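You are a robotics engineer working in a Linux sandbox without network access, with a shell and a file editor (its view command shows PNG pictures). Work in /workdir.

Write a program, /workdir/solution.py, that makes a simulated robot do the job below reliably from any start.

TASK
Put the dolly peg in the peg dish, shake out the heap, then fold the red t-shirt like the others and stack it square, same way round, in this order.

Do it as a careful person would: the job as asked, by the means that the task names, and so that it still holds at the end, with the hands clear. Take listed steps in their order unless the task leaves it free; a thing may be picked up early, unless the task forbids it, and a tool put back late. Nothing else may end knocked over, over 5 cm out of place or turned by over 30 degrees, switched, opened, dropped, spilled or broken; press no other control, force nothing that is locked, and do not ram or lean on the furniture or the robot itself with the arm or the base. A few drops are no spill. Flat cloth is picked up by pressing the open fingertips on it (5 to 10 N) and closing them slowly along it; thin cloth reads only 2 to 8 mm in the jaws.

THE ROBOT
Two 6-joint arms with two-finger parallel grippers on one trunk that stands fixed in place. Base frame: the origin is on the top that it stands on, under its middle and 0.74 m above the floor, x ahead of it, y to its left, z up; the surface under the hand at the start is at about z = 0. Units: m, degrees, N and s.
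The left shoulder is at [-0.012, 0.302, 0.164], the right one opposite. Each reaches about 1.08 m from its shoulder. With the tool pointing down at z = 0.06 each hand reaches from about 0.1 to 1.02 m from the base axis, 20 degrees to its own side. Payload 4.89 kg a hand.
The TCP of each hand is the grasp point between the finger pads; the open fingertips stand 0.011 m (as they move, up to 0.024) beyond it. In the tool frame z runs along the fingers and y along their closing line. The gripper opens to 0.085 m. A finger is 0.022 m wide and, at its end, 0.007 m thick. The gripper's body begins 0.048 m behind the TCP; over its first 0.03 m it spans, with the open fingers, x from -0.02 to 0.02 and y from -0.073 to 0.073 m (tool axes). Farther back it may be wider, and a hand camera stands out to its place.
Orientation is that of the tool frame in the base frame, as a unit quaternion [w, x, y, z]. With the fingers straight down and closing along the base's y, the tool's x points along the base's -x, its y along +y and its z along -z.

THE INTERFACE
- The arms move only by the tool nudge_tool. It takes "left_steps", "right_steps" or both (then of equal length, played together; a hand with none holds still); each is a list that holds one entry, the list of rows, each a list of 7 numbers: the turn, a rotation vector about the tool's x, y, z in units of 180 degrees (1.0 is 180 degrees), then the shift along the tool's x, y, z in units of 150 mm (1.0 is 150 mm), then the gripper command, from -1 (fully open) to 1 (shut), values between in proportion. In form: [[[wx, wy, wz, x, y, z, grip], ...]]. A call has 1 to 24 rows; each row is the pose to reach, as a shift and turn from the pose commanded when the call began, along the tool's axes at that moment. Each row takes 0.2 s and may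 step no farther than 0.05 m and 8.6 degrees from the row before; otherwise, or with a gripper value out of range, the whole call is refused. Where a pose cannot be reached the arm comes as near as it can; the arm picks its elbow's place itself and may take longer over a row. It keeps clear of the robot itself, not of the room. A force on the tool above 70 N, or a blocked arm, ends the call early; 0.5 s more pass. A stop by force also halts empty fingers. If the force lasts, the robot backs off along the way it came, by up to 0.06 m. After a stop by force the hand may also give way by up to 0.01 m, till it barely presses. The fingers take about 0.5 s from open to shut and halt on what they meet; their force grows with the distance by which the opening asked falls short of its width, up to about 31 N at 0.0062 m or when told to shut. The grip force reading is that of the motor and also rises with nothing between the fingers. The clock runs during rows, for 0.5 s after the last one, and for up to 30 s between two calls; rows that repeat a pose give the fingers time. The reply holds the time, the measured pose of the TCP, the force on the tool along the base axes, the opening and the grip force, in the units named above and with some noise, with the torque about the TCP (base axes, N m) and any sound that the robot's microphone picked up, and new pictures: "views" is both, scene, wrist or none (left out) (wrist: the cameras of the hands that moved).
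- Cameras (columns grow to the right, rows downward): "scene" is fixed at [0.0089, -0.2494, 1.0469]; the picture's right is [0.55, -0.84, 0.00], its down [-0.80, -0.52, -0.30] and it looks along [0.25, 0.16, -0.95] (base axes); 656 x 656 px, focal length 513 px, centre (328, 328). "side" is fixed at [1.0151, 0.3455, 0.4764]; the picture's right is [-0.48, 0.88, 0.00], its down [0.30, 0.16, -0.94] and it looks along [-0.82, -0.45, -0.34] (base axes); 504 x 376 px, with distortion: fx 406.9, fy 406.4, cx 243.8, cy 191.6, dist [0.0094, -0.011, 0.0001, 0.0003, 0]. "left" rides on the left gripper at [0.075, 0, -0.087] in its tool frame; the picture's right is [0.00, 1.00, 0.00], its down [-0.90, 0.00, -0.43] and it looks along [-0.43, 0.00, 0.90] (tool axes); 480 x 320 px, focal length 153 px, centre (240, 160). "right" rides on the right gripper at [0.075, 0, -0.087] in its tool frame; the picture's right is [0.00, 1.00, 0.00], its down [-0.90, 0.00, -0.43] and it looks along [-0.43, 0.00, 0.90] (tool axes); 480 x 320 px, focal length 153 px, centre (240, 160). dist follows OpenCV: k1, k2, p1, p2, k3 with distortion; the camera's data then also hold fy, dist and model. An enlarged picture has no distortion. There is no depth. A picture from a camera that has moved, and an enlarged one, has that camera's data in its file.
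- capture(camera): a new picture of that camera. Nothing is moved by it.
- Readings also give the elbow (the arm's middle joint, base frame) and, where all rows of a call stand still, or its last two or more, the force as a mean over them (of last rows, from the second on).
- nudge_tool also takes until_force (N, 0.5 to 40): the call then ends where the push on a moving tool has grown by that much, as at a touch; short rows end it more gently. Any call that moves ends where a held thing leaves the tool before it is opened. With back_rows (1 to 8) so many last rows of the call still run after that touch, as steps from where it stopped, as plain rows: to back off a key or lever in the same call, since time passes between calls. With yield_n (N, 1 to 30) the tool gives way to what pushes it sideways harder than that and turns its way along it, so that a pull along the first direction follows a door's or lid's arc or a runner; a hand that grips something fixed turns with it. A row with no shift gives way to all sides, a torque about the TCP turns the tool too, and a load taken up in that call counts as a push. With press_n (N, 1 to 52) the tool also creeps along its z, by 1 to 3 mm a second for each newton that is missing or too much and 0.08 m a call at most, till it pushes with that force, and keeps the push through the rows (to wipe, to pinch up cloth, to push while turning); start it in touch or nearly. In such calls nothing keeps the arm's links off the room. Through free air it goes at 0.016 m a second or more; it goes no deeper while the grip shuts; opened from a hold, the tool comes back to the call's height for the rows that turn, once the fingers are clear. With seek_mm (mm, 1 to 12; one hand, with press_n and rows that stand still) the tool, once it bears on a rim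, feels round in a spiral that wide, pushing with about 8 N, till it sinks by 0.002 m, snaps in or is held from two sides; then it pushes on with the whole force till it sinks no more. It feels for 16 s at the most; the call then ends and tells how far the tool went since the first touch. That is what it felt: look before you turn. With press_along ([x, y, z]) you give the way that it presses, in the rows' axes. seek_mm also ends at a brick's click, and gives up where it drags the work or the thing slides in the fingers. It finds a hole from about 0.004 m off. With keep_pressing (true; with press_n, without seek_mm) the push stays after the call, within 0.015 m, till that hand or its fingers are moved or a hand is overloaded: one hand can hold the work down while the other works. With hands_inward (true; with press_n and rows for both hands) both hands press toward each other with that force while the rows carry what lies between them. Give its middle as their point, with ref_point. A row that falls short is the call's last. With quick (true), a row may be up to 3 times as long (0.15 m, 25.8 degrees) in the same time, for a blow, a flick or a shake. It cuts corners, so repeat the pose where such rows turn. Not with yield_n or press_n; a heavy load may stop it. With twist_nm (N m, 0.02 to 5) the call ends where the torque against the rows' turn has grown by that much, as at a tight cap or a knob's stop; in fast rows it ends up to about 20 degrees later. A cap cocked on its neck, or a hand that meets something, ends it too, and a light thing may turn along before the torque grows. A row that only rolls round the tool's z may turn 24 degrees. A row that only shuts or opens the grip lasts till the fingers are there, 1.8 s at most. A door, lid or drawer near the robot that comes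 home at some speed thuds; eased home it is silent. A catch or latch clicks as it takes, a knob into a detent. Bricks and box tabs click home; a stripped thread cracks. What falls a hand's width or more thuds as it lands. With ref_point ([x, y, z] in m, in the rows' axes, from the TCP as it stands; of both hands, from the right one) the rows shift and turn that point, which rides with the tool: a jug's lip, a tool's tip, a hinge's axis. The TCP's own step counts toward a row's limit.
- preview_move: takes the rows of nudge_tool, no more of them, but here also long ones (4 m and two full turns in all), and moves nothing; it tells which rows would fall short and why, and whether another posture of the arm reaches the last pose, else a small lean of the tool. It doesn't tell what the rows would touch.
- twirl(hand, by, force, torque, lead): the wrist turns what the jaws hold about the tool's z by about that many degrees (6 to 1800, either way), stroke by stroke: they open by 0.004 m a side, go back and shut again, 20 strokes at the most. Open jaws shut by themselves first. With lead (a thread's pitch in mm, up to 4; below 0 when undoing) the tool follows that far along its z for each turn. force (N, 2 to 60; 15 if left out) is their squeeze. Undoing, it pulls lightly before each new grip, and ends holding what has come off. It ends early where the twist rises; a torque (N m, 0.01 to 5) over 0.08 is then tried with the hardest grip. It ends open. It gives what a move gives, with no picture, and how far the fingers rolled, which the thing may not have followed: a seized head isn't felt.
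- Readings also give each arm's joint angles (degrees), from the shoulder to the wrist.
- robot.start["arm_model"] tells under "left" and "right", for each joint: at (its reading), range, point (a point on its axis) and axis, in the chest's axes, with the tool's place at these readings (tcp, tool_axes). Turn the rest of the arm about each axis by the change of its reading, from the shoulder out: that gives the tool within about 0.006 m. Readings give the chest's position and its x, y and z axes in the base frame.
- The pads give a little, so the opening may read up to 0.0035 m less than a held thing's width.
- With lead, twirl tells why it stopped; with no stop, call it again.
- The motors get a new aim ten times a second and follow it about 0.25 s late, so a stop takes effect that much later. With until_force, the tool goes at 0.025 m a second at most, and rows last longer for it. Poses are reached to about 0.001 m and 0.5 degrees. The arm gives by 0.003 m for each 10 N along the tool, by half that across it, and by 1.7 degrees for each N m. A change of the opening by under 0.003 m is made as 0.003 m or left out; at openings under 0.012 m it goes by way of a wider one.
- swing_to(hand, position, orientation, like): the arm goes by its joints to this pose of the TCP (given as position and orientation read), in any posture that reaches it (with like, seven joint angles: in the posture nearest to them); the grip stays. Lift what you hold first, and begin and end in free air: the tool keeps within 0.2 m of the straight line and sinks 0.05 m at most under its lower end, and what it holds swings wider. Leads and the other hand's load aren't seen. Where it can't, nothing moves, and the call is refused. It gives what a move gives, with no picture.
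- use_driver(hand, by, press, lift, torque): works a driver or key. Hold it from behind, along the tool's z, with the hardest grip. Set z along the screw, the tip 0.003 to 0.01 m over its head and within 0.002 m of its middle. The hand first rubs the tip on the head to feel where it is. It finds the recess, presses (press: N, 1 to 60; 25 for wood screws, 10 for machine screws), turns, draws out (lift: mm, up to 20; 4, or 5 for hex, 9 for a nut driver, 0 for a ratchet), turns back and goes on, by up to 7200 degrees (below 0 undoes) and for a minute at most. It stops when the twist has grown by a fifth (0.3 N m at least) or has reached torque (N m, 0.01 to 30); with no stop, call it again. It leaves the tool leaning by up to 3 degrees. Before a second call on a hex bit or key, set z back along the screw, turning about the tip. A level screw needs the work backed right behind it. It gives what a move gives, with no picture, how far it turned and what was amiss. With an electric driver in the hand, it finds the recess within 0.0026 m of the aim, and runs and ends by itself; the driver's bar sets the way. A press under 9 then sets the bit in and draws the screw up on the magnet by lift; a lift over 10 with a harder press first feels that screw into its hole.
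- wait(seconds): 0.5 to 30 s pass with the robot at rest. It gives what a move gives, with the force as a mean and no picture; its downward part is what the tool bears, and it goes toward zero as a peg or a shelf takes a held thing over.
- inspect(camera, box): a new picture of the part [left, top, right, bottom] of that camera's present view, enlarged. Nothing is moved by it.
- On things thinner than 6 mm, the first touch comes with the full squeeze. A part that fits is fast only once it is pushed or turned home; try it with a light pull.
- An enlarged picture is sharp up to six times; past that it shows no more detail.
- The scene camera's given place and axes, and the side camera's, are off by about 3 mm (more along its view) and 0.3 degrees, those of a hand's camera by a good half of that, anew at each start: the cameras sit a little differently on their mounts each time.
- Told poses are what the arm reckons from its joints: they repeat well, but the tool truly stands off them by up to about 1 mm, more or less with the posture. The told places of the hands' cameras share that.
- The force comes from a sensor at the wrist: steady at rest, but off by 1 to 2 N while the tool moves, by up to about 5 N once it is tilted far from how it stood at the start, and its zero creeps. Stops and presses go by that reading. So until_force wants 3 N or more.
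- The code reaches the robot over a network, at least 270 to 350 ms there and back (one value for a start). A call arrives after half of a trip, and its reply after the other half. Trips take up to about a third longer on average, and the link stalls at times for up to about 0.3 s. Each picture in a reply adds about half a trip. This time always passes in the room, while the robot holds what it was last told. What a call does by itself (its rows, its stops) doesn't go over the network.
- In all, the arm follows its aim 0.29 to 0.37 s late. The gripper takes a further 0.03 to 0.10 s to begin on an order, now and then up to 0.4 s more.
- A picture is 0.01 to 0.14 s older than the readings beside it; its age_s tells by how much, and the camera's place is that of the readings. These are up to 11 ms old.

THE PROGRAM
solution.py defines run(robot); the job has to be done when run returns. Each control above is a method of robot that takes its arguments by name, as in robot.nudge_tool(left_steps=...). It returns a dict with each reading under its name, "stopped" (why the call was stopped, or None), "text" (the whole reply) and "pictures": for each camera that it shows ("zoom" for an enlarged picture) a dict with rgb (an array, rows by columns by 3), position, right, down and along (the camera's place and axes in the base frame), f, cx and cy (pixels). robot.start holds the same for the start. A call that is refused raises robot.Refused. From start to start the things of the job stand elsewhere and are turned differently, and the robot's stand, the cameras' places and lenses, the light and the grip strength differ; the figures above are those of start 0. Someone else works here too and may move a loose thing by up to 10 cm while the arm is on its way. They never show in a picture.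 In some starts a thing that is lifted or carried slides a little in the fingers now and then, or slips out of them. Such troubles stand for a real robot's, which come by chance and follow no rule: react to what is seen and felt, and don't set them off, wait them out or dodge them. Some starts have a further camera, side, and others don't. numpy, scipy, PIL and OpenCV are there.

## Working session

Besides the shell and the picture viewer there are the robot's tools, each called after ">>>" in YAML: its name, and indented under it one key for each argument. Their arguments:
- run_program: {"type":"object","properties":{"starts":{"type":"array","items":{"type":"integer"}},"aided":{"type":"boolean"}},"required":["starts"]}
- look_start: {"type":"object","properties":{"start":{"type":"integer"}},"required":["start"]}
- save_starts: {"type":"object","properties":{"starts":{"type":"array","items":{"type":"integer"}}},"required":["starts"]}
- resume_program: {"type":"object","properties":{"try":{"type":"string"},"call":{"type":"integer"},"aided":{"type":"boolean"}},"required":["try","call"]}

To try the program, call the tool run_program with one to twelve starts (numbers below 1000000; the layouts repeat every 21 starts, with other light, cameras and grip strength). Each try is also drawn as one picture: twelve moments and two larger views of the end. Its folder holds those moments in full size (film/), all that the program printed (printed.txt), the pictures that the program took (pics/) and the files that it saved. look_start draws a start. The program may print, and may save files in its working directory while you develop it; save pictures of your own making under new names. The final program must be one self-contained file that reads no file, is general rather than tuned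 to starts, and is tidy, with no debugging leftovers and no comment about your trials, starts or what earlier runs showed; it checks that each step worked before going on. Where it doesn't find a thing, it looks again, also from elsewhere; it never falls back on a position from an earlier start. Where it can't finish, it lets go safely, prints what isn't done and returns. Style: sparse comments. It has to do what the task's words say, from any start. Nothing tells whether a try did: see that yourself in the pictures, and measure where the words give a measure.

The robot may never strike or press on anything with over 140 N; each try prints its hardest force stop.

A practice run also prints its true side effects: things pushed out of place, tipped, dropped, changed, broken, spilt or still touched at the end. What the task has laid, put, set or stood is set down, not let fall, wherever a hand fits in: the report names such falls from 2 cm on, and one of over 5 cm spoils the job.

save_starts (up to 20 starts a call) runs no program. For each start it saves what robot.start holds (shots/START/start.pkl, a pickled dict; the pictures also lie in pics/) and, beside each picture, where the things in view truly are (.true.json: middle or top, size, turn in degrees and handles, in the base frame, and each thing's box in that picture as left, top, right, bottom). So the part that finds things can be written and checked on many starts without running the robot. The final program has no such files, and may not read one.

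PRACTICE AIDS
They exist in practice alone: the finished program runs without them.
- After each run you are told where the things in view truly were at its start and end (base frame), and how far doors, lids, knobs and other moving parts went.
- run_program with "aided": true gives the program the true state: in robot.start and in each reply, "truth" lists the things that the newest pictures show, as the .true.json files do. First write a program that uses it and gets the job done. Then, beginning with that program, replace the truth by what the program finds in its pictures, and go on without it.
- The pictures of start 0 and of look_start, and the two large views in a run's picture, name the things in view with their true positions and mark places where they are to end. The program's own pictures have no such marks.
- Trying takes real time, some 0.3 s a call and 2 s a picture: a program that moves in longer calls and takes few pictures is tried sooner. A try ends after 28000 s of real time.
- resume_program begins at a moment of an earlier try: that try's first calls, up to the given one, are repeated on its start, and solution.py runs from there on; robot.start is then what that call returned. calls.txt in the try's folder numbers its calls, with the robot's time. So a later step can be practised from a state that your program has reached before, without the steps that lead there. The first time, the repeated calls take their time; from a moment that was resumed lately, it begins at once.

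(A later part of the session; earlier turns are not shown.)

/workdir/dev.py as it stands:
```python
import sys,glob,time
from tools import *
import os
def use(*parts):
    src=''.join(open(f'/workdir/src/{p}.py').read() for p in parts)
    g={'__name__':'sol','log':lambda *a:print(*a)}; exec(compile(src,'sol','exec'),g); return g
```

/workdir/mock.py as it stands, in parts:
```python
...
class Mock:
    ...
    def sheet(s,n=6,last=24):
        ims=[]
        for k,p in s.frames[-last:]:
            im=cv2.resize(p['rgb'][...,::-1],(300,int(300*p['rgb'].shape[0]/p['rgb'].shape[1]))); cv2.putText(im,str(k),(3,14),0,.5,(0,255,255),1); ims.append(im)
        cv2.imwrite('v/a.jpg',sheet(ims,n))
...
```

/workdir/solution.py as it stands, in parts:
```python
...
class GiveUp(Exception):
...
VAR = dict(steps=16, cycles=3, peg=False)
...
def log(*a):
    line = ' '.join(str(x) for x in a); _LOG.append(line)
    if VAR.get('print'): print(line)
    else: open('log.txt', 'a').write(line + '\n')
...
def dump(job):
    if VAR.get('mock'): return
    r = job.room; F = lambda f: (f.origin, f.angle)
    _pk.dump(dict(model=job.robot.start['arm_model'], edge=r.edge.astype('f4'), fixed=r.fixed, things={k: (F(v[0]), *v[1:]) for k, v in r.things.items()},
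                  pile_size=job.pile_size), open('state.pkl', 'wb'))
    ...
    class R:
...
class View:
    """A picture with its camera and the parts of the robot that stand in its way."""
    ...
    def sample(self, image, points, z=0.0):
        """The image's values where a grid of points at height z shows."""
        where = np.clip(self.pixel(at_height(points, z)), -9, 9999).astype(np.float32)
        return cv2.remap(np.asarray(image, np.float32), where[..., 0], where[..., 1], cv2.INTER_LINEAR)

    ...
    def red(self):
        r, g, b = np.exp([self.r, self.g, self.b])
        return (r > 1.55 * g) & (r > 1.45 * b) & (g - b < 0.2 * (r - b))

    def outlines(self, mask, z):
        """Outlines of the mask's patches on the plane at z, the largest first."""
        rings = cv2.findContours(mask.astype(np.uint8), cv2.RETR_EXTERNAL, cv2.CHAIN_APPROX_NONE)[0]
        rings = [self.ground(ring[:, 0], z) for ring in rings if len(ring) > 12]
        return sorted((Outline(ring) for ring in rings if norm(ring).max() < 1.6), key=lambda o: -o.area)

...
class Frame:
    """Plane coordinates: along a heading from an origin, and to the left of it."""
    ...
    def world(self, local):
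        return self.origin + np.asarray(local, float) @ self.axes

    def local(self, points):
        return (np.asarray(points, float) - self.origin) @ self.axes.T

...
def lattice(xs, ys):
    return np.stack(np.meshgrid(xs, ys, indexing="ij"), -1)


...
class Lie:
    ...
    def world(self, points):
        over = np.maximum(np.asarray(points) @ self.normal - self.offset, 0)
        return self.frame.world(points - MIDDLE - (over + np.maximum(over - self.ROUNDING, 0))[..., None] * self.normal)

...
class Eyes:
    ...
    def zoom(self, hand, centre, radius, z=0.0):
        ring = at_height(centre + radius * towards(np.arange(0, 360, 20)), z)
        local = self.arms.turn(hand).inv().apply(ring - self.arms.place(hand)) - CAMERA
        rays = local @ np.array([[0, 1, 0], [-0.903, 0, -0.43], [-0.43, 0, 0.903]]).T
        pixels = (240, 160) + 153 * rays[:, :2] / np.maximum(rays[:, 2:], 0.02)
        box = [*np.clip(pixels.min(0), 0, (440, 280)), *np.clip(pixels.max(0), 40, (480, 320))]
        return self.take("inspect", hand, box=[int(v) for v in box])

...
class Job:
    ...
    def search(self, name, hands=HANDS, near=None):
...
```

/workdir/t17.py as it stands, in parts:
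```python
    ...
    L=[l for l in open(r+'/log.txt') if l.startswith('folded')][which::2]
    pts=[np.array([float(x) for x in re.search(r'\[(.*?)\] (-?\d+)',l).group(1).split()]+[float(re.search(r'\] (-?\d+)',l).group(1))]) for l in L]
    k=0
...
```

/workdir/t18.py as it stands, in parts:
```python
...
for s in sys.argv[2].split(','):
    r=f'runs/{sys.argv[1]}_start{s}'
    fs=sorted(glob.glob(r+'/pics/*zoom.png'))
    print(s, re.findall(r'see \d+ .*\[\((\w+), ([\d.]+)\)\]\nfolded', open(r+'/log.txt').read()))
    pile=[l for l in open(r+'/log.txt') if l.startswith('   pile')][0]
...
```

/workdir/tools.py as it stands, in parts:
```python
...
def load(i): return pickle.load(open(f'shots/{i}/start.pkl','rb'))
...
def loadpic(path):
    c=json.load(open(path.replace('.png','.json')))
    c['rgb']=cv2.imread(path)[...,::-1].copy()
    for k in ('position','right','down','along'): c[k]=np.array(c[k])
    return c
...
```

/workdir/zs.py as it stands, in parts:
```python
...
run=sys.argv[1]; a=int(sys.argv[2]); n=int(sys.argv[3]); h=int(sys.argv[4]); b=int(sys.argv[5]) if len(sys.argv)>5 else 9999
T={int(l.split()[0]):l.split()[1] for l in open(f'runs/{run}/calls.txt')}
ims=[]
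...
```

```bash
cd /workdir && sed -n 280,296p runs/019_start28/log.txt | cut -c1-520; echo; sed -n 100,150p runs/019_start28/log.txt | grep -v costs| cut -c1-220; echo; grep -v "costs\|score" runs/019_start30/log.txt | sed -n '/RESULT/,$p' | cut -c1-200 | head -80
```

```text
fold 1 ['sleeve', 'hem'] 57
   pinched {'left': ([0.339, 0.483, 0.005], [44.0, -0.0, -23.0], 0.0027, 4.4), 'right': ([0.16, 0.247, 0.008], [38.0, 12.0, 20.0], 0.0016, 2.0)}
see 1269 [ 0.446  0.189 36.059  0.438  0.322] 0.11 [(0.74, 0.032)]
   over 1 [ 0.001 -0.002 -0.002 -0.002 -0.004]
   moved [[0.001, -0.001], [0.401, 0.005]]
   over -1 [0.06  0.07  0.122 0.135 0.131]
   grip sleeve [0.319 0.229]
   grip hem [0.019 0.157]
fold -1 ['sleeve', 'hem'] 1
   STOP stopped in row 2 (right hand): the force on the tool passed its limit at 70 N (the readings are from after the stop); the commanded pose is now the measured one [] {'left': ([0.63, 0.13, 0.0, 36.06, 0.0, 0.0, 0.04], [0.63, 0.14, 0.01, 36.06, 0.0, 0.0, 0.04]), 'right': ([0.35, 0.0, 0.0, 38.52, 0.0, 0.0, 0.04], [0.35, 0.01, 0.01, 38.52, 0.0, 0.0, 0.04])} gap 0.138
   DROPPED [0.0348, 0.0348]
see 1278 [ 0.444  0.189 35.991  0.44   0.321] 0.11 [(0.74, 0.032)]
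   over -1 [0.059 0.102 0.121 0.133 0.127]
   grip sleeve [0.319 0.228]
   grip hem [0.017 0.155]
fold -1 ['sleeve', 'hem'] 1
   pinched {'left': ([0.625, 0.139, 0.003], [39.0, 0.0, 0.0], 0.0041, 7.9), 'right': ([0.346, 0.007, 0.008], [39.0, 0.0, 0.0], 0.0019, 8.2)}

halve [ 0.409  0.004  0.121 -3.9  ]
   pinched {'left': ([0.517, 0.404, 0.004], [-52.0, 3.0, -8.0], 0.0041, 6.8), 'right': ([0.585, 0.306, 0.004], [128.0, -6.0, 6.0], 0.0041, 6.9)}
see 486 [ 0.299  0.16  39.374  0.229  0.204] 0.041 [(0.3, 0.042)]
folded [0.298 0.16 ] 221 size [0.227 0.206] fill 0.88 jut 0.003 collar 0.061
   pile [ 0.581 -0.18 ] 176 [0.22  0.182 0.91  0.061 0.017]
stack [0.248 0.12 ] 131 width 0.166 along 0.064
   STOP stopped in row 10 (left hand): the held thing left the tool; the commanded pose is now the measured one [] {'left': ([0.19, 0.18, 0.0, 40.66, -1.96, 7.4, 0.0], [0.2, 0.18, 0.01, 40.66, -1.96, 7.4, 0.06]), 'right'
   pinched {'left': ([0.197, 0.18, 0.011], [41.0, -2.0, 7.0], 0.0019, -0.2), 'right': ([0.3, 0.062, 0.007], [41.0, -7.0, 8.0], 0.0081, 3.5)}
   laid {'left': [-4.0, -1.0, -10.0], 'right': [-4.0, 1.0, 10.0]}
see 520 [ 0.605 -0.169 74.108  0.274  0.249] 0.049 [(0.38, 0.116)]
folded [ 0.599 -0.184] 177 size [0.246 0.288] fill 0.69 jut 0.025 collar 0.063
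RESULT [-0.018  0.002] 1 [0.016 0.097]
VARIANT {'sleeves': 1, 'lean': 50, 'sidelean': 30, 'out': 0.04, 'depth': 0.013}
see 525 [ 0.605 -0.167 73.888  0.328  0.299] 0.071 [(0.38, 0.116)]
   fit 0.28 flat 0.98 fault 0.121 [  0.7   -0.19 346.73  20.92   0.02]
trail right [ 0.685 -0.342] [0.14 0.14] [0.67 0.21]
   pinched {'right': ([0.685, -0.34, -0.001], [-50.0, 0.0, 0.0], 0.0, 6.4)}
   DROPPED [0.04, 0.0]
see 544 [ 0.596 -0.168 73.166  0.33   0.292] 0.069 [(0.38, 0.116)]
   fit 0.31 flat 1.04 fault 0.134 [  0.69  -0.2  342.41  18.47   0.02]
trail right [ 0.65  -0.341] [0.14 0.14] [0.67 0.21]
   pinched {'right': ([0.649, -0.339, -0.0], [-66.0, 0.0, 0.0], 0.0, 5.7)}
   DROPPED [0.04, 0.0]
see 564 [ 0.609 -0.163 76.573  0.318  0.29 ] 0.066 [(0.38, 0.103)]
   fit 0.34 flat 1.14 fault 0.129 [  0.71  -0.17 354.97  20.46   0.02]
trail left [ 0.643 -0.024] [0.61 0.48] [0.28 0.05]
   pinched {'left': ([0.64, -0.032, 0.002], [80.0, 0.0, 0.0], 0.0049, 7.4)}
see 608 [ 0.42   0.24  32.54   0.468  0.196] 0.063 [(0.44, 0.038)]
   fit 0.29 flat 1.23 fault 0.116 [  0.48   0.15 149.25 152.77  -0.  ]
ends [143, 172, 5, 1]
lay [0.43 0.22] 47 0.452 -> [0.36 0.29] 157.5 -1 68
   pinched {'left': ([0.588, 0.382, 0.002], [82.0, 0.0, 0.0], 0.0059, 7.3), 'right': ([0.274, 0.058, 0.002], [70.0, 0.0, 0.0], 0.0067, 6.4)}
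   stretched 0.507
see 645 [ 0.453  0.223 62.434  0.509  0.301] 0.091 [(0.63, 0.034)]
   fit 0.08 flat 0.60 fault 0.056 [  0.39   0.27 296.28 221.78   0.05]
shoulder [44, 59, 49, 97]
lay [0.46 0.12] 25 0.25 -> [0.52 0.33] 37.5 1 128
   pinched {'left': ([0.569, 0.177, 0.002], [-131.0, 0.0, 0.0], 0.0057, 7.0), 'right': ([0.345, 0.071, 0.002], [-3.0, 0.0, 0.0], 0.0057, 6.8)}
see 681 [  0.386   0.231 126.137   0.431   0.424] 0.132 [(0.89, 0.031)]
   fit 0.07 flat 0.09 fault 0.018 [  0.4    0.22  33.03 260.73   0.15]
   neckline 0.079
REACH [0.228 0.203] face 1 lays 0
   beyonds [0.04  0.038]
facing 1 [(105, -1), (174, 1), (189, -1), (102, 1)] 59

RESULT [-0.001 -0.   ] 1 [-0.015 -0.006]
VARIANT {'sleeves': 1, 'lean': 35, 'sidelean': 0, 'out': 0.04, 'depth': 0.007}
see 389 [  0.286  -0.192 136.26    0.259   0.221] 0.052 [(0.26, 0.088)]
   fit 0.54 flat 1.69 fault 0.138 [  0.22  -0.25  35.42 188.41   0.01]
trail left [ 0.291 -0.196] [0.39 0.07] [0.46 0.6 ]
   pinched {'left': ([0.292, -0.197, 0.056], [-46.0, 0.0, 0.0], 0.0045, 7.3)}
see 425 [  0.46    0.441 102.644   0.349   0.167] 0.043 [(0.32, 0.064)]
   fit 0.63 flat 2.24 fault 0.213 [  0.38   0.42 283.21 270.07  -0.  ]
trail left [0.538 0.296] [0.39 0.07] [0.46 0.6 ]
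   pinched {'left': ([0.538, 0.296, 0.002], [115.0, 0.0, 0.0], 0.0039, 7.3)}
see 463 [ 0.457  0.408 83.081  0.462  0.153] 0.043 [(0.32, 0.049)]
   fit 0.63 flat 2.22 fault 0.199 [ 0.37  0.42 82.51 89.99 -0.  ]
ends [1, 2, 499, 513]
lay [0.43 0.41] 84 0.431 -> [0.66 0.1 ] 322.5 1 52
   pinched {'left': ([0.452, 0.627, 0.001], [60.0, 0.0, 0.0], 0.0048, 7.4), 'right': ([0.407, 0.197, 0.004], [87.0, 0.0, 0.0], 0.0048, 7.4)}
   stretched 0.484
see 504 [ 0.575  0.171 53.166  0.488  0.263] 0.083 [(0.58, 0.029)]
   fit 0.09 flat 0.72 fault 0.064 [  0.65   0.09 265.58  56.48   0.02]
hem [15, 11, 59, 66]
lay [0.67 0.29] -4 0.271 -> [0.31 0.28] 150.0 -1 60
   pinched {'left': ([0.804, 0.282, 0.002], [-4.0, 0.0, 0.0], 0.0039, 6.7), 'right': ([0.533, 0.3, 0.003], [-4.0, 0.0, 0.0], 0.0053, 6.7)}
see 536 [  0.46    0.185 156.911   0.428   0.373] 0.124 [(0.85, 0.029)]
   fit 0.08 flat 0.15 fault 0.019 [  0.46   0.16 327.95 268.26   0.14]
   neckline 0.076
REACH [0.198 0.178] face 1 lays 1
   beyonds [0.033 0.013]
facing 1 [(40, -1), (96, 1), (87, -1), (118, 1)] 22
lay [0.61 0.11] 65 0.279 -> [0.6  0.34] 60.0 -1 -30
   pinched {'left': ([0.665, 0.236, 0.002], [93.0, 0.0, 0.0], 0.0036, 7.4), 'right': ([0.548, -0.017, 0.002], [27.0, 0.0, 0.0], 0.0059, 8.3)}
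   STOP stopped in row 4 (right hand): the held thing left the tool; the commanded pose is now the measured one [] {'left': ([0.53, -0.01, 0.47, 21.26, -5.93, -4.68, 0.0], [0.64, 0.25, 0.13, 92.75, -0
   DROPPED [0.0025, 0.0]
see 562 [  0.486   0.197 155.187   0.39    0.382] 0.117 [(0.8, 0.045)]
   fit 0.14 flat 0.21 fault 0.052 [  0.49   0.18 328.04 272.57   0.14]
shoulder [7, 25, 106, 150]
lay [0.62 0.11] 58 0.232 -> [0.63 0.32] 45.0 1 135
   pinched {'left': ([0.684, 0.211, 0.002], [-130.0, 0.0, 0.0], 0.0036, 5.5), 'right': ([0.561, 0.014, 0.002], [15.0, 0.0, 0.0], 0.0039, 7.7)}
   stretched 0.251
see 596 [ 0.535  0.206 51.236  0.417  0.375] 0.126 [(0.86, 0.026)]
   fit 0.08 flat 0.13 fault 0.037 [ 0.52  0.24 50.61 87.75  0.14]
   neckline 0.033
REACH [0.164 0.209] face -1 lays 2
   beyonds [-0.04  0.04]
facing -1 [(33, 1), (63, -1), (136, 1), (110, -1)] 22
lay [0.65 0.34] 135 0.249 -> [0.63 0.32] 45.0 1 135
   pinched {'left': ([0.563, 0.424, 0.002], [-39.0, 0.0, 0.0], 0.0048, 8.6), 'right': ([0.738, 0.248, 0.005], [-86.0, 9.0, 9.0], 0.0039, 6.2)}
see 623 [ 0.538  0.198 51.652  0.423  0.385] 0.128 [(0.87, 0.026)]
   fit 0.06 flat 0.11 fault 0.018 [ 0.52  0.23 50.93 88.33  0.14]
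   neckline 0.080
REACH [0.158 0.22 ] face 1 lays 3
   beyonds [0.01 0.04]
facing 1 [(96, -1), (105, 1), (121, -1), (42, 1)] 22
lay [0.63 0.33] -42 0.285 -> [0.66 0.03] 322.5 1 52
   pinched {'left': ([0.736, 0.236, 0.002], [-71.0, 0.0, 0.0], 0.0031, 6.8), 'right': ([0.523, 0.426, 0.009], [2.0, 29.0, 5.0], 0.0045, 6.4)}
see 659 [ 0.56   0.106 51.126  0.448  0.417] 0.133 [(0.91, 0.025)]
   fit 0.06 flat 0.07 fault 0.025 [  0.56   0.09 322.98 354.49   0.18]
   neckline 0.030
REACH [0.233 0.214] face -1 lays 4
   beyonds [0.04 0.04]
facing -1 [(22, 1), (161, -1), (173, 1), (208, -1)] 22
lay [0.68 0.  ] 52 0.318 -> [0.63 0.32] 45.0 1 135
   pinched {'left': ([0.774, 0.128, 0.002], [-104.0, 0.0, 0.0], 0.0039, 5.8), 'right': ([0.58, -0.122, 0.003], [22.0, 0.0, 0.0], 0.0039, 7.2)}
see 692 [  0.527   0.222 134.7     0.474   0.428] 0.14 [(0.94, 0.026)]
   fit 0.04 flat 0.04 fault 0.011 [  0.54   0.22  44.79 296.41   0.24]
   neckline 0.023
REACH [0.242 0.232] face -1 lays 5
   foldable 18 0.05 0.131
   grip sleeve [0.311 0.238]
   pinched {'left': ([0.439, 0.452, 0.002], [55.0, 0.0, 0.0], 0.0045, 7.3)}
see 714 [ 0.556  0.195 44.737  0.427  0.392] 0.131 [(0.88, 0.028)]
   over 1 [0.06  0.062 0.059 0.058 0.056]
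   grip sleeve [0.322 0.153]
   grip hem [0.025 0.155]
fold 1 ['sleeve', 'hem'] 3
   pinched {'left': ([0.505, 0.397, 0.004], [40.0, 0.0, 0.0], 0.0045, 7.0), 'right': ([0.293, 0.189, 0.002], [45.0, 0.0, 0.0], 0.0045, 5.5)}
see 737 [ 0.572  0.174 44.396  0.434  0.328] 0.106 [(0.71, 0.031)]
   over 1 [-0.006  0.008  0.006  0.005  0.007]
   moved [[-0.001, 0.012], [0.399, 0.02]]
   grip sleeve [0.315 0.24 ]
   pinched {'left': ([0.757, 0.139, 0.002], [55.0, 0.0, 0.0], 0.0036, 6.9)}
see 759 [ 0.545  0.205 46.724  0.432  0.247] 0.098 [(0.66, 0.031)]
```

```bash
cd /workdir && grep -v "costs\|score" runs/019_start30/log.txt | awk '/RESULT/{n++} n==2' | cut -c1-220 | head -50; for s in 22 23 25 26 28 30 31 34 35 36; do grep -B2 RESULT runs/019_start$s/log.txt | grep see | sed 's/.*(\(.*\))\]/\1/' | tr '\n' '|'; echo -n "   table: "; grep -B1 "^folded" runs/019_start$s/log.txt | grep see | sed 's/.*, \(.*\))\]/\1/' | awk 'NR%2' | tr '\n' '|'; echo " $s"; done
```

```text
RESULT [-0.005  0.006] 0 [0.008 0.045]
VARIANT {'sleeves': 0, 'lean': 20, 'sidelean': 30, 'out': 0.025, 'depth': 0.007}
see 841 [ 0.281 -0.203 35.768  0.289  0.272] 0.064 [(0.32, 0.097)]
   fit 0.39 flat 1.20 fault 0.148 [ 0.36 -0.14 29.34 18.89  0.03]
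trail left [ 0.188 -0.292] [0.39 0.07] [0.46 0.6 ]
   pinched {'left': ([0.188, -0.292, 0.002], [47.0, -6.0, -10.0], 0.0, 6.2)}
   DROPPED [0.0, 0.04]
see 862 [ 0.285 -0.202 36.627  0.281  0.272] 0.063 [(0.32, 0.097)]
   fit 0.39 flat 1.24 fault 0.129 [ 0.35 -0.12 39.97 18.46  0.03]
trail left [ 0.423 -0.25 ] [0.39 0.07] [0.46 0.6 ]
   pinched {'left': ([0.423, -0.25, 0.007], [-33.0, 0.0, 0.0], 0.0, 6.8)}
   DROPPED [0.0, 0.04]
see 879 [ 0.276 -0.214 33.785  0.282  0.271] 0.063 [(0.33, 0.097)]
   fit 0.40 flat 1.25 fault 0.141 [ 0.34 -0.13 37.87 19.01  0.02]
trail left [ 0.152 -0.239] [0.39 0.07] [0.46 0.6 ]
   pinched {'left': ([0.152, -0.239, -0.0], [25.0, 0.0, 0.0], 0.0, 6.3)}
   DROPPED [0.0, 0.04]
see 896 [  0.276  -0.205 124.296   0.281   0.276] 0.064 [(0.34, 0.092)]
   fit 0.35 flat 1.20 fault 0.140 [ 0.34 -0.13 37.56 20.21  0.02]
trail left [ 0.406 -0.264] [0.39 0.07] [0.46 0.6 ]
   pinched {'left': ([0.406, -0.264, 0.008], [-37.0, 0.0, 0.0], 0.0, 5.8)}
   DROPPED [0.0, 0.04]
see 912 [  0.272  -0.209 124.768   0.282   0.276] 0.064 [(0.34, 0.092)]
   fit 0.34 flat 1.19 fault 0.135 [ 0.34 -0.14 34.5  18.91  0.03]
trail left [ 0.406 -0.267] [0.39 0.07] [0.46 0.6 ]
   pinched {'left': ([0.406, -0.267, 0.008], [-34.0, 0.0, 0.0], 0.0, 6.6)}
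   DROPPED [0.0, 0.04]
see 932 [  0.269  -0.212 124.282   0.282   0.276] 0.064 [(0.34, 0.092)]
   fit 0.34 flat 1.19 fault 0.136 [ 0.34 -0.14 34.77 18.99  0.03]
trail left [ 0.142 -0.226] [0.39 0.07] [0.46 0.6 ]
   pinched {'left': ([0.142, -0.227, 0.005], [28.0, 0.0, 0.0], 0.0048, 6.2)}
see 968 [ 0.438  0.543 87.376  0.325  0.211] 0.051 [(0.33, 0.083)]
   fit 0.54 flat 1.76 fault 0.147 [  0.35   0.57 339.72 190.03   0.01]
trail left [0.401 0.397] [0.39 0.07] [0.46 0.6 ]
   pinched {'left': ([0.401, 0.397, 0.001], [72.0, 0.0, 0.0], 0.0031, 2.8)}
see 1007 [ 0.448  0.413 95.161  0.476  0.167] 0.053 [(0.38, 0.042)]
   fit 0.40 flat 1.64 fault 0.114 [  0.53   0.38 266.96  90.23  -0.  ]
ends [1, 2, 509, 484]
lay [0.47 0.42] 94 0.444 -> [0.66 0.1 ] 322.5 1 52
   pinched {'left': ([0.456, 0.637, -0.0], [93.0, 0.0, 0.0], 0.0036, 6.8), 'right': ([0.481, 0.196, 0.005], [102.0, 0.0, 0.0], 0.0028, 7.0)}
   stretched 0.499
see 1048 [ 0.582  0.161 52.228  0.491  0.232] 0.078 [(0.55, 0.025)]
   fit 0.09 flat 0.82 fault 0.085 [  0.65   0.08 268.9   53.67   0.01]
trail left [0.807 0.277] [0.39 0.07] [0.46 0.6 ]
   pinched {'left': ([0.808, 0.277, 0.001], [27.0, 0.0, 0.0], 0.0036, 7.0)}
see 1085 [ 0.421  0.371 79.4    0.499  0.17 ] 0.061 [(0.44, 0.037)]
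   fit 0.30 flat 1.29 fault 0.121 [  0.49   0.31 262.23  89.99  -0.  ]
ends [1, 2, 369, 377]
lay [0.44 0.37] 89 0.476 -> [0.66 0.1 ] 322.5 1 52
   pinched {'left': ([0.446, 0.604, 0.001], [77.0, 0.0, 0.0], 0.0039, 7.3), 'right': ([0.439, 0.129, 0.003], [111.0, 0.0, 0.0], 0.0039, 7.2)}
0.28, 0.096|0.25, 0.105|0.29, 0.084|   table: 0.046|0.057|0.044| 22
0.25, 0.091|0.25, 0.086|0.27, 0.096|   table: 0.045|0.042|0.054| 23
0.27, 0.092|0.25, 0.096|0.25, 0.094|   table: 0.043|0.052|0.049| 25
0.27, 0.087|0.28, 0.088|0.3, 0.089|   table: 0.04|0.05|0.042| 26
0.38, 0.116|0.28, 0.094|0.29, 0.085|   table: 0.042|0.039|0.038| 28
0.26, 0.088|0.32, 0.097|0.26, 0.089|   table: 0.043|0.051|0.048| 30
0.25, 0.093|0.25, 0.092|0.26, 0.091|   table: 0.067|0.057|0.043| 31
0.26, 0.091|0.3, 0.113|0.27, 0.09|   table: 0.041|0.048|0.04| 34
0.29, 0.091|0.27, 0.089|0.27, 0.095|   table: 0.048|0.047|0.043| 35
0.27, 0.096|0.27, 0.09|0.28, 0.092|   table: 0.056|0.041|0.044| 36
```

```bash
cd /workdir && cat > t20.py <<'EOF'
from dev import *
import solution as S, re, pickle
from scipy import ndimage
S.VAR['print']=1
out=[]
for s in '22,23,25,26,28,30,31,34,35,36'.split(','):
    r=f'runs/019_start{s}'
    fs=sorted(glob.glob(r+'/pics/*zoom.png'))
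    T={int(l.split()[0]):float(l.split()[1]) for l in open(r+'/calls.txt')}
    L=open(r+'/log.txt').read().split('\n'); n=0
    for i,l in enumerate(L):
        if not l.startswith('folded'): continue
        t=float(L[i-1].split()[1]); top=float(re.search(r', ([\d.]+)\)\]',L[i-1]).group(1))
        p=np.array([float(x) for x in re.search(r'\[(.*?)\] (-?\d+)',l).group(1).split()]+[float(re.search(r'\] (-?\d+)',l).group(1))])
        c=[f for f in fs if abs(T.get(int(os.path.basename(f)[:3]),-9)-t)<0.9]
        f=c[-1]; f2=fs[fs.index(f)+1]
        out.append(dict(s=s,n=n,pile=n%2,top=top,p=p,f=f,f2=f2,line=l)); n+=1
pickle.dump(out,open('v/pk.pkl','wb')); print(len(out))
EOF
python3 t20.py; cat > t21.py <<'EOF'
from dev import *
import solution as S, pickle
from scipy import ndimage
D=pickle.load(open('v/pk.pkl','rb')); R=[]
for d in D:
    if d['pile']!=int(sys.argv[1]): continue
    v=S.View(loadpic(d['f'])); z=0.075 if d['pile'] else 0.026
    F=S.Frame(d['p'][:2],d['p'][2]); g=F.world(S.lattice(np.arange(0.15,-0.15,-0.001),np.arange(0.13,-0.13,-0.001)))
    sh=v.sample(v.r,g,z); m=v.sample(v.red(),g,z)>.5
    dep=ndimage.distance_transform_edt(ndimage.binary_fill_holes(m))
    loc=F.local(g); inner=(dep>22)&(loc[...,0]<0.035)
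    gm=ndimage.gaussian_gradient_magnitude(sh,2.5)*10
    a=np.percentile(gm[inner],97); b=np.percentile(gm[inner],80); c=sh[inner].std()
    im=np.uint8(np.clip(v.sample(v.rgb[...,::-1],g,z)*1.3,0,255))
    cv2.putText(im,'%s.%d %.3f'%(d['s'],d['n']//2,d['top']),(3,14),0,.5,(255,255,255),1)
    cv2.putText(im,'%.2f %.2f %.2f'%(a,b,c),(3,294),0,.55,(0,255,255),2)
    R.append((a,b,c,d['top'],im))
R.sort(key=lambda r:r[0])
print(np.corrcoef(np.array([r[:4] for r in R]).T)[3])
cv2.imwrite('v/a.jpg',sheet([r[4] for r in R],6),[1,88])
EOF
python3 t21.py 1
```

```text
Traceback (most recent call last):
  File "/workdir/t20.py", line 16, in <module>
    f=c[-1]; f2=fs[fs.index(f)+1]
      ~^^^^
IndexError: list index out of range
Traceback (most recent call last):
  File "/workdir/t21.py", line 4, in <module>
    D=pickle.load(open('v/pk.pkl','rb')); R=[]
                  ~~~~^^^^^^^^^^^^^^^^^
FileNotFoundError: [Errno 2] No such file or directory: 'v/pk.pkl'
```

View /workdir/v/a.jpg

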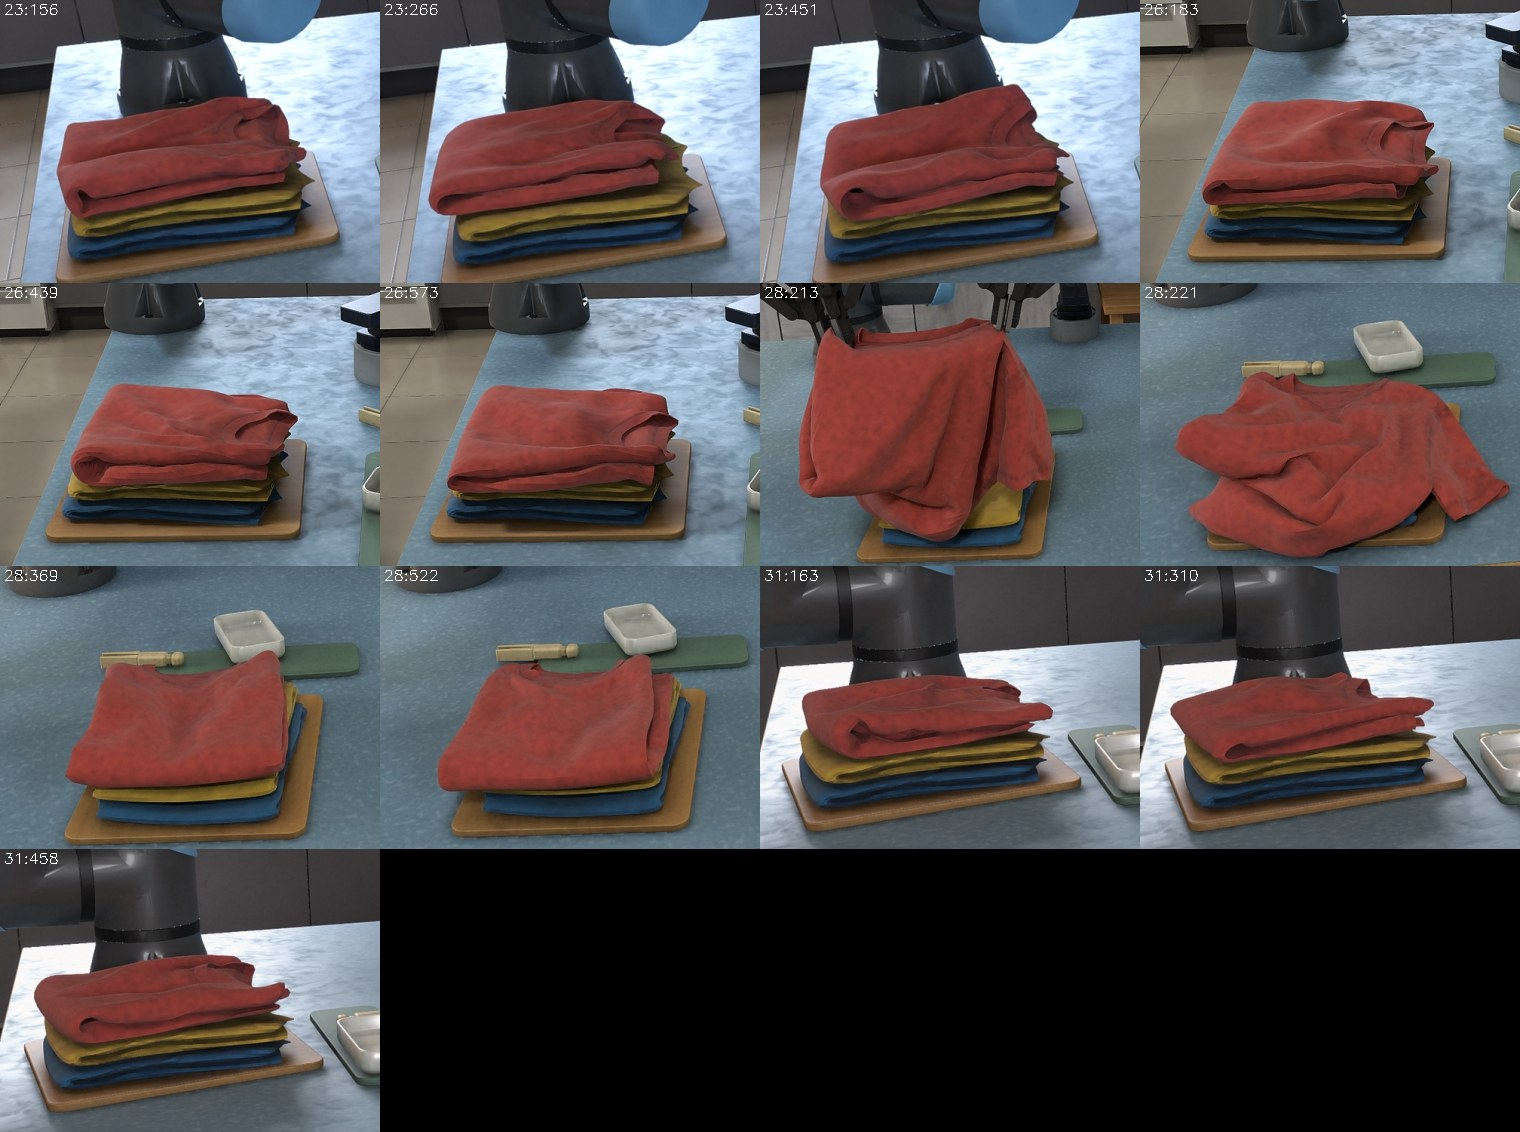

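```bash
cd /workdir && ls runs/019_start23/pics | grep png | sed -n 1,12p; head -12 runs/019_start23/calls.txt; ls runs/019_start23/pics | grep png | tail -8; tail -8 runs/019_start23/calls.txt; tail -4 runs/019_start23/log.txt; cat runs/019_start23/pics/448_zoom.json
```

```text
000_left.png
000_right.png
000_scene.png
000_side.png
002_zoom.png
003_scene.png
005_zoom.png
006_scene.png
008_zoom.png
009_scene.png
011_zoom.png
014_zoom.png
1 2.7 s nudge_tool
2 3.0 s inspect
3 3.5 s capture
4 6.4 s nudge_tool
5 6.7 s inspect
6 7.1 s capture
7 9.7 s nudge_tool
8 10.0 s inspect
9 10.5 s capture
10 14.1 s nudge_tool
11 14.4 s inspect
12 26.9 s nudge_tool
424_zoom.png
432_zoom.png
434_zoom.png
435_zoom.png
437_zoom.png
448_zoom.png
450_zoom.png
451_zoom.png
391 1182.2 s nudge_tool
392 1186.0 s nudge_tool
393 1190.3 s nudge_tool
394 1193.7 s nudge_tool
395 1194.0 s inspect
396 1195.7 s nudge_tool
397 1196.0 s inspect
398 1196.4 s inspect
   laid {'left': [-44.0, -12.0, -17.0], 'right': [-44.0, -1.0, -2.0]}
see 1194 [  0.288  -0.2   140.118   0.215   0.194] 0.037 [(0.27, 0.096)]
folded [ 0.287 -0.198] 138 size [0.216 0.195] fill 0.88 jut 0.007 collar 0.079
RESULT [-0.     0.005] 3 [-0.011  0.007]
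{"position": [0.2872, -0.1994, 0.428], "right": [0.7089, 0.7052, 0.0023], "down": [0.6638, -0.6685, 0.3355], "along": [0.2381, -0.2363, -0.9421], "f": 277.0, "cx": 238.2, "cy": 289.3, "age_s": 0.05}
```

```bash
cd /workdir && cat > t20.py <<'EOF'
from dev import *
import solution as S, re, pickle
S.VAR['print']=1
out=[]
for s in sys.argv[2].split(','):
    r=f'runs/{sys.argv[1]}_start{s}'
    fs=sorted(glob.glob(r+'/pics/*zoom.png')); B={}
    for f in fs:
        v=S.View(loadpic(f))
        if v.position[0]>0.9: continue
        for z in (0.018,0.068):
            os_=v.outlines(v.red(),z)
            if os_ and os_[0].area>0.02: B[f,z]=np.hstack(os_[0].box())
    L=open(r+'/log.txt').read().split('\n'); n=0
    for i,l in enumerate(L):
        if not l.startswith('folded'): continue
        j=i-1
        while not L[j].startswith('see'): j-=1
        m=re.search(r', ([\d.]+)\)\]',L[j]); top=float(m.group(1)) if m else 0
        box=np.array([float(x) for x in re.search(r'\[(.*?)\]',L[j]).group(1).split()])
        p=np.array([float(x) for x in re.search(r'\[(.*?)\] (-?\d+)',l).group(1).split()]+[float(re.search(r'\] (-?\d+)',l).group(1))])
        f,z=min(B,key=lambda k:np.abs(B[k]-box)[[0,1,3,4]].sum()+1e-3*abs(B[k][2]-box[2]))
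        out.append(dict(s=s,n=n,pile=int(z>0.03),top=top,p=p,f=f,f2=fs[min(fs.index(f)+1,len(fs)-1)],line=l)); n+=1
pickle.dump(out,open('v/pk.pkl','wb')); print(len(out))
EOF
python3 t20.py 019 22,23,25,26,28,30,31,34,35,36; python3 t21.py 1
```

```text
60
[0.61277889 0.76737379 0.56139134 1.        ]
```

View /workdir/v/a.jpg

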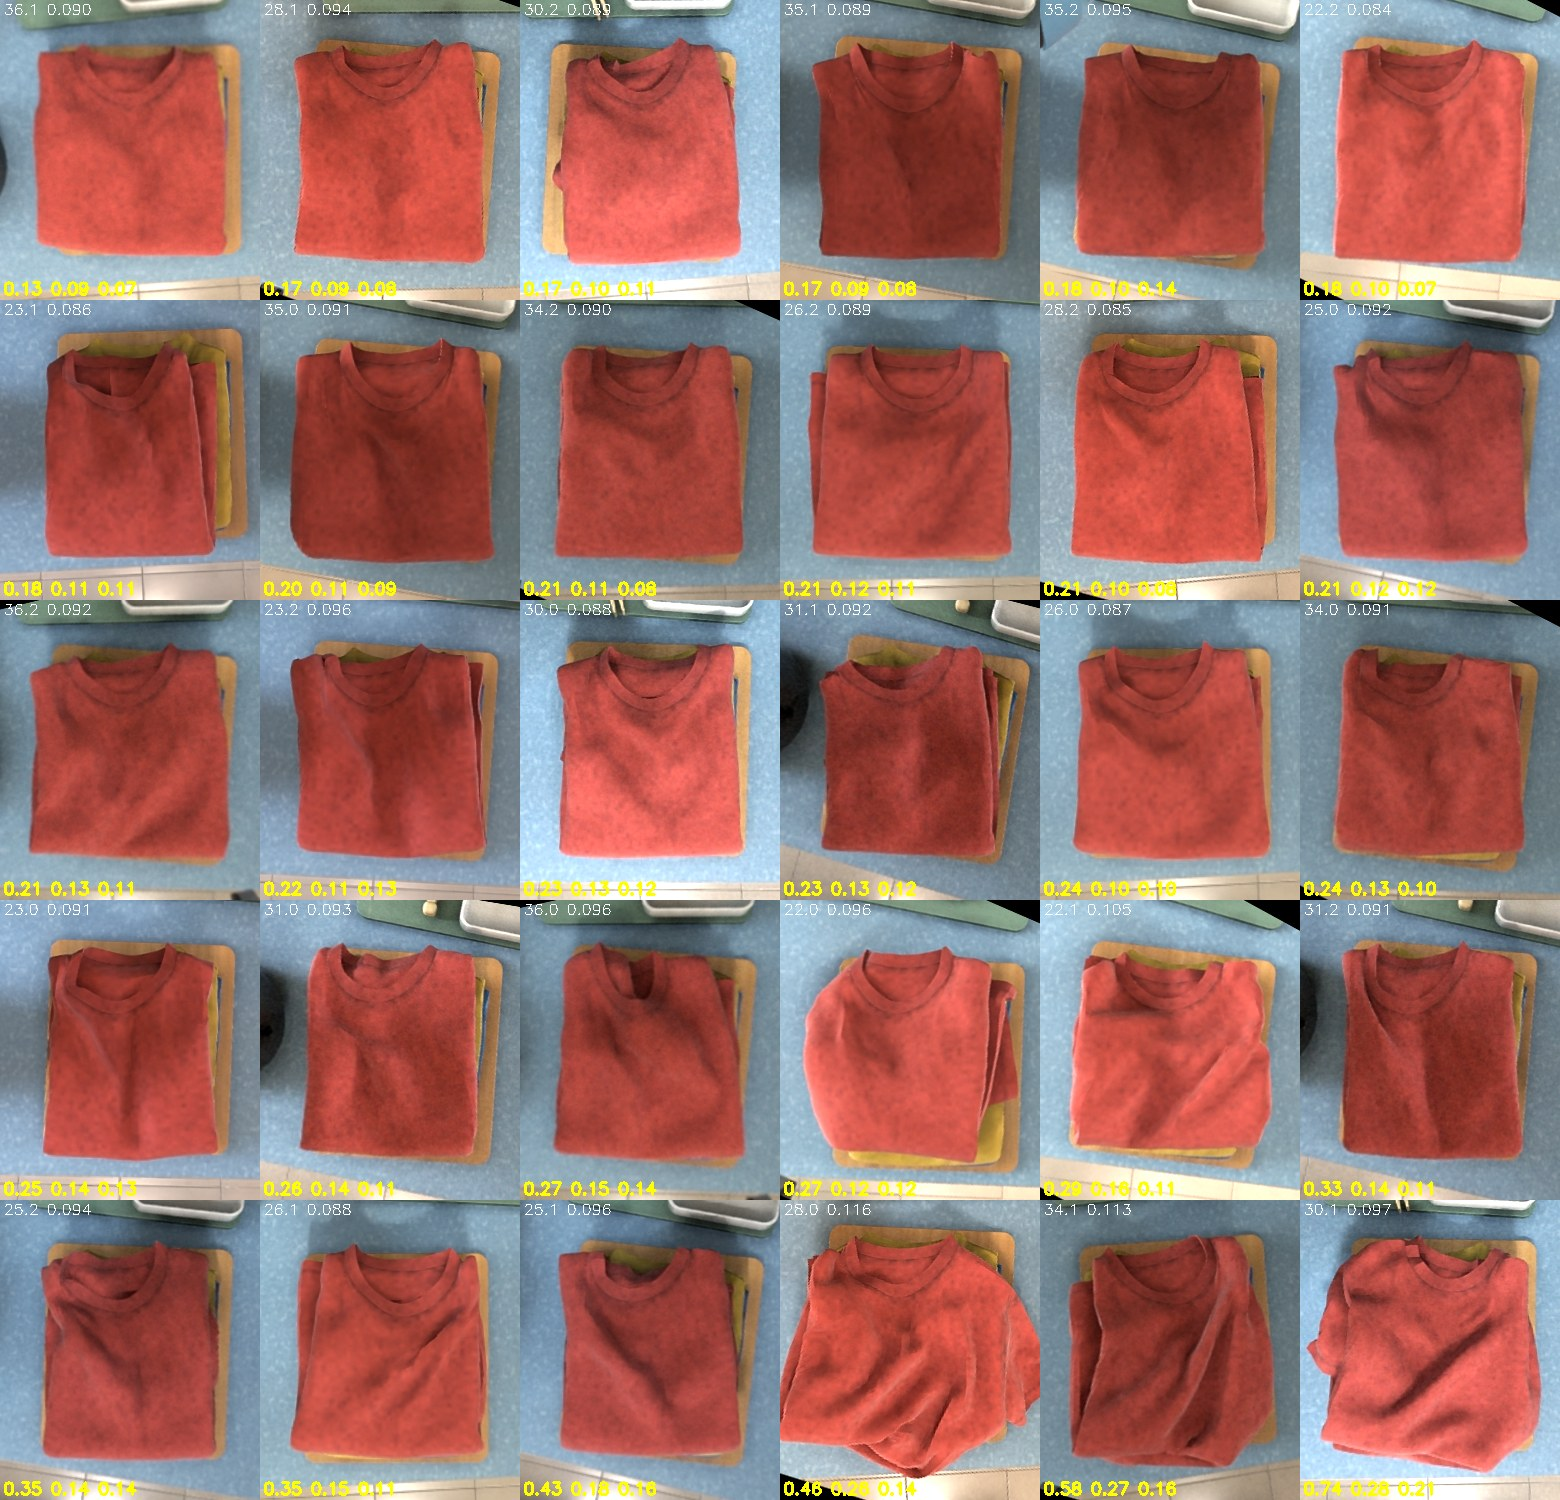

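```bash
cd /workdir && cat runs/019_start23/printed.txt | head; ls runs/019_start23/film runs/019_start23/pics | grep -v "zoom\." | head -40; cat shots/43/*scene*.true.json 2>/dev/null | head -60 || ls shots/43
```

```text
runs/019_start23/film:
00_0s.png
01_44s.png
02_82s.png
03_122s.png
04_184s.png
05_276s.png
06_386s.png
07_540s.png
08_770s.png
09_906s.png
10_1063s.png
11_1197s.png

runs/019_start23/pics:
000_left.json
000_left.png
000_right.json
000_right.png
000_scene.json
000_scene.png
000_side.json
000_side.png
003_scene.json
003_scene.png
006_scene.json
006_scene.png
009_scene.json
009_scene.png
```

View /workdir/runs/019_start23/film.png

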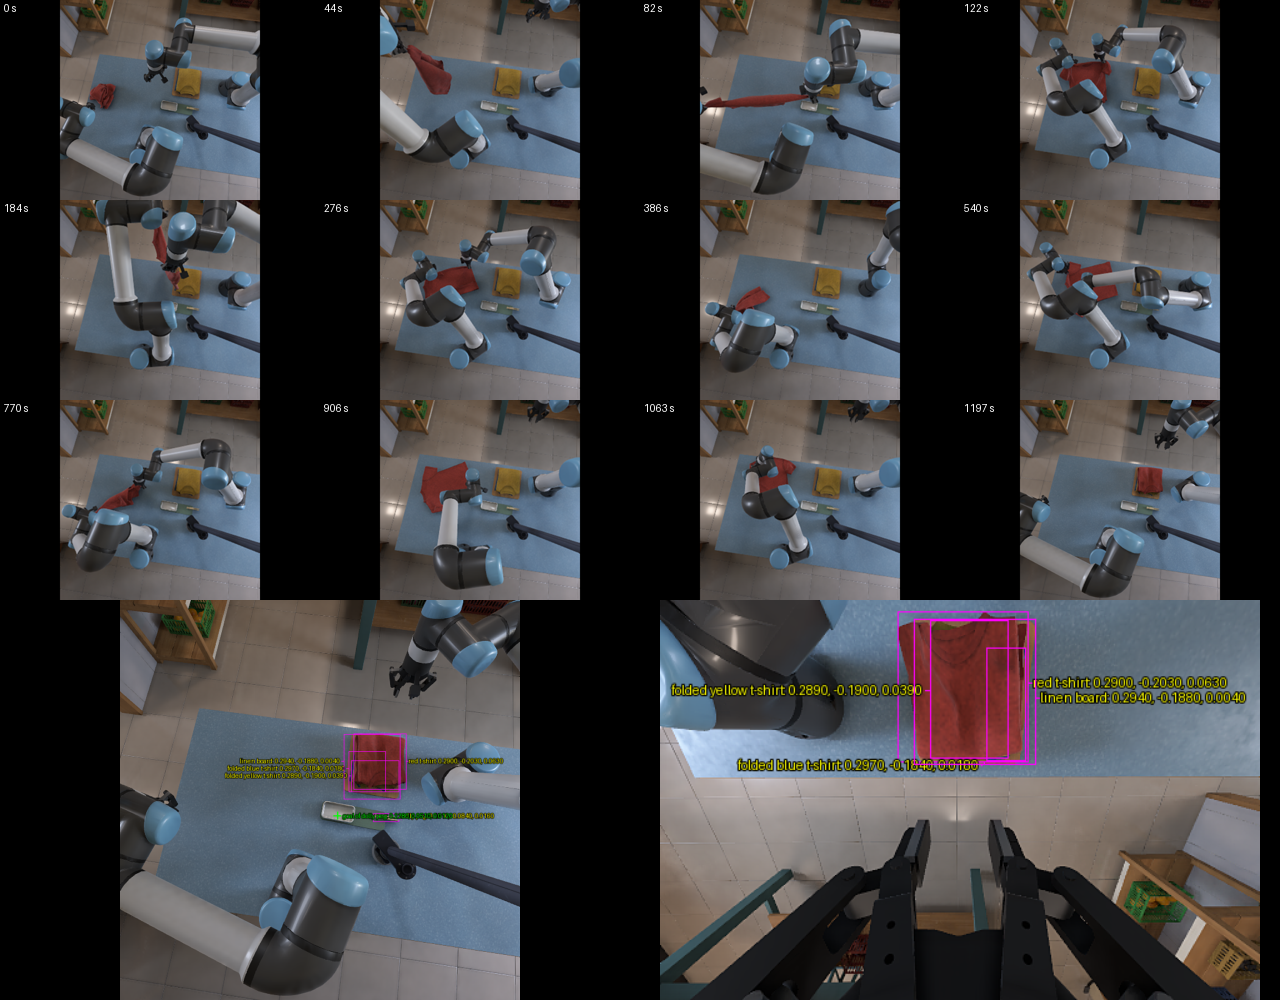

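```bash
cd /workdir && ls shots | tr '\n' ' '; ls shots/3 shots/3/pics; cat > t22.py <<'EOF'
import json,glob,numpy as np,re,os
for s in range(21):
    T={}
    for f in glob.glob(f'shots/{s}/pics/*.true.json'):
        d=json.load(open(f)); d=d if isinstance(d,list) else d.get('things',d)
        for x in d: T[x['name']]=x
    if s==3: print({k:v for k,v in T.items() if 'shirt' in k or 'board' in k})
EOF
python3 t22.py
```

```text
0 1 10 106 11 12 127 13 14 148 15 16 169 17 18 19 190 2 20 21 211 22 23 232 24 25 26 27 28 29 3 30 31 32 33 34 35 36 37 38 39 4 43 5 6 64 7 8 85 9 shots/3:
pics
start.pkl

shots/3/pics:
000_left.json
000_left.png
000_left.true.json
000_right.json
000_right.png
000_right.true.json
000_scene.json
000_scene.png
000_scene.true.json
000_side.json
000_side.png
000_side.true.json
{'red t-shirt': {'name': 'red t-shirt', 'centre': [0.295, 0.345, 0.032], 'corners': [[0.195, 0.291, 0.007], [0.383, 0.262, 0.003], [0.374, 0.394, 0.003], [0.25, 0.444, 0.011]], 'top_z': 0.103, 'own_corners': [[0.313, 0.353, 0.021], [0.293, 0.359, 0.001], [0.275, 0.286, 0.001], [0.274, 0.45, 0.007]], 'lies_open': 0.19, 'neck': [0.233, 0.35, 0.001]}, 'folded yellow t-shirt': {'name': 'folded yellow t-shirt', 'centre': [0.602, -0.26, 0.039], 'size': [0.189, 0.229, 0.021], 'yaw': 90.0, 'tilt': 0, 'foot_top_z': [0.029, 0.05], 'box': [0, 138, 10, 157]}, 'folded blue t-shirt': {'name': 'folded blue t-shirt', 'centre': [0.603, -0.25, 0.018], 'size': [0.189, 0.229, 0.021], 'yaw': 87.0, 'tilt': 0, 'foot_top_z': [0.006, 0.03], 'box': [0, 110, 24, 157]}, 'linen board': {'name': 'linen board', 'centre': [0.603, -0.255, 0.004], 'size': [0.216, 0.246, 0.008], 'yaw': 88.0, 'tilt': 0, 'foot_top_z': [0.0, 0.008], 'box': [0, 79, 43, 159]}, 'peg board': {'name': 'peg board', 'centre': [0.389,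 -0.235, 0.004], 'size': [0.251, 0.072, 0.008], 'yaw': 96.0, 'tilt': 0, 'foot_top_z': [0.0, 0.008]}}
```

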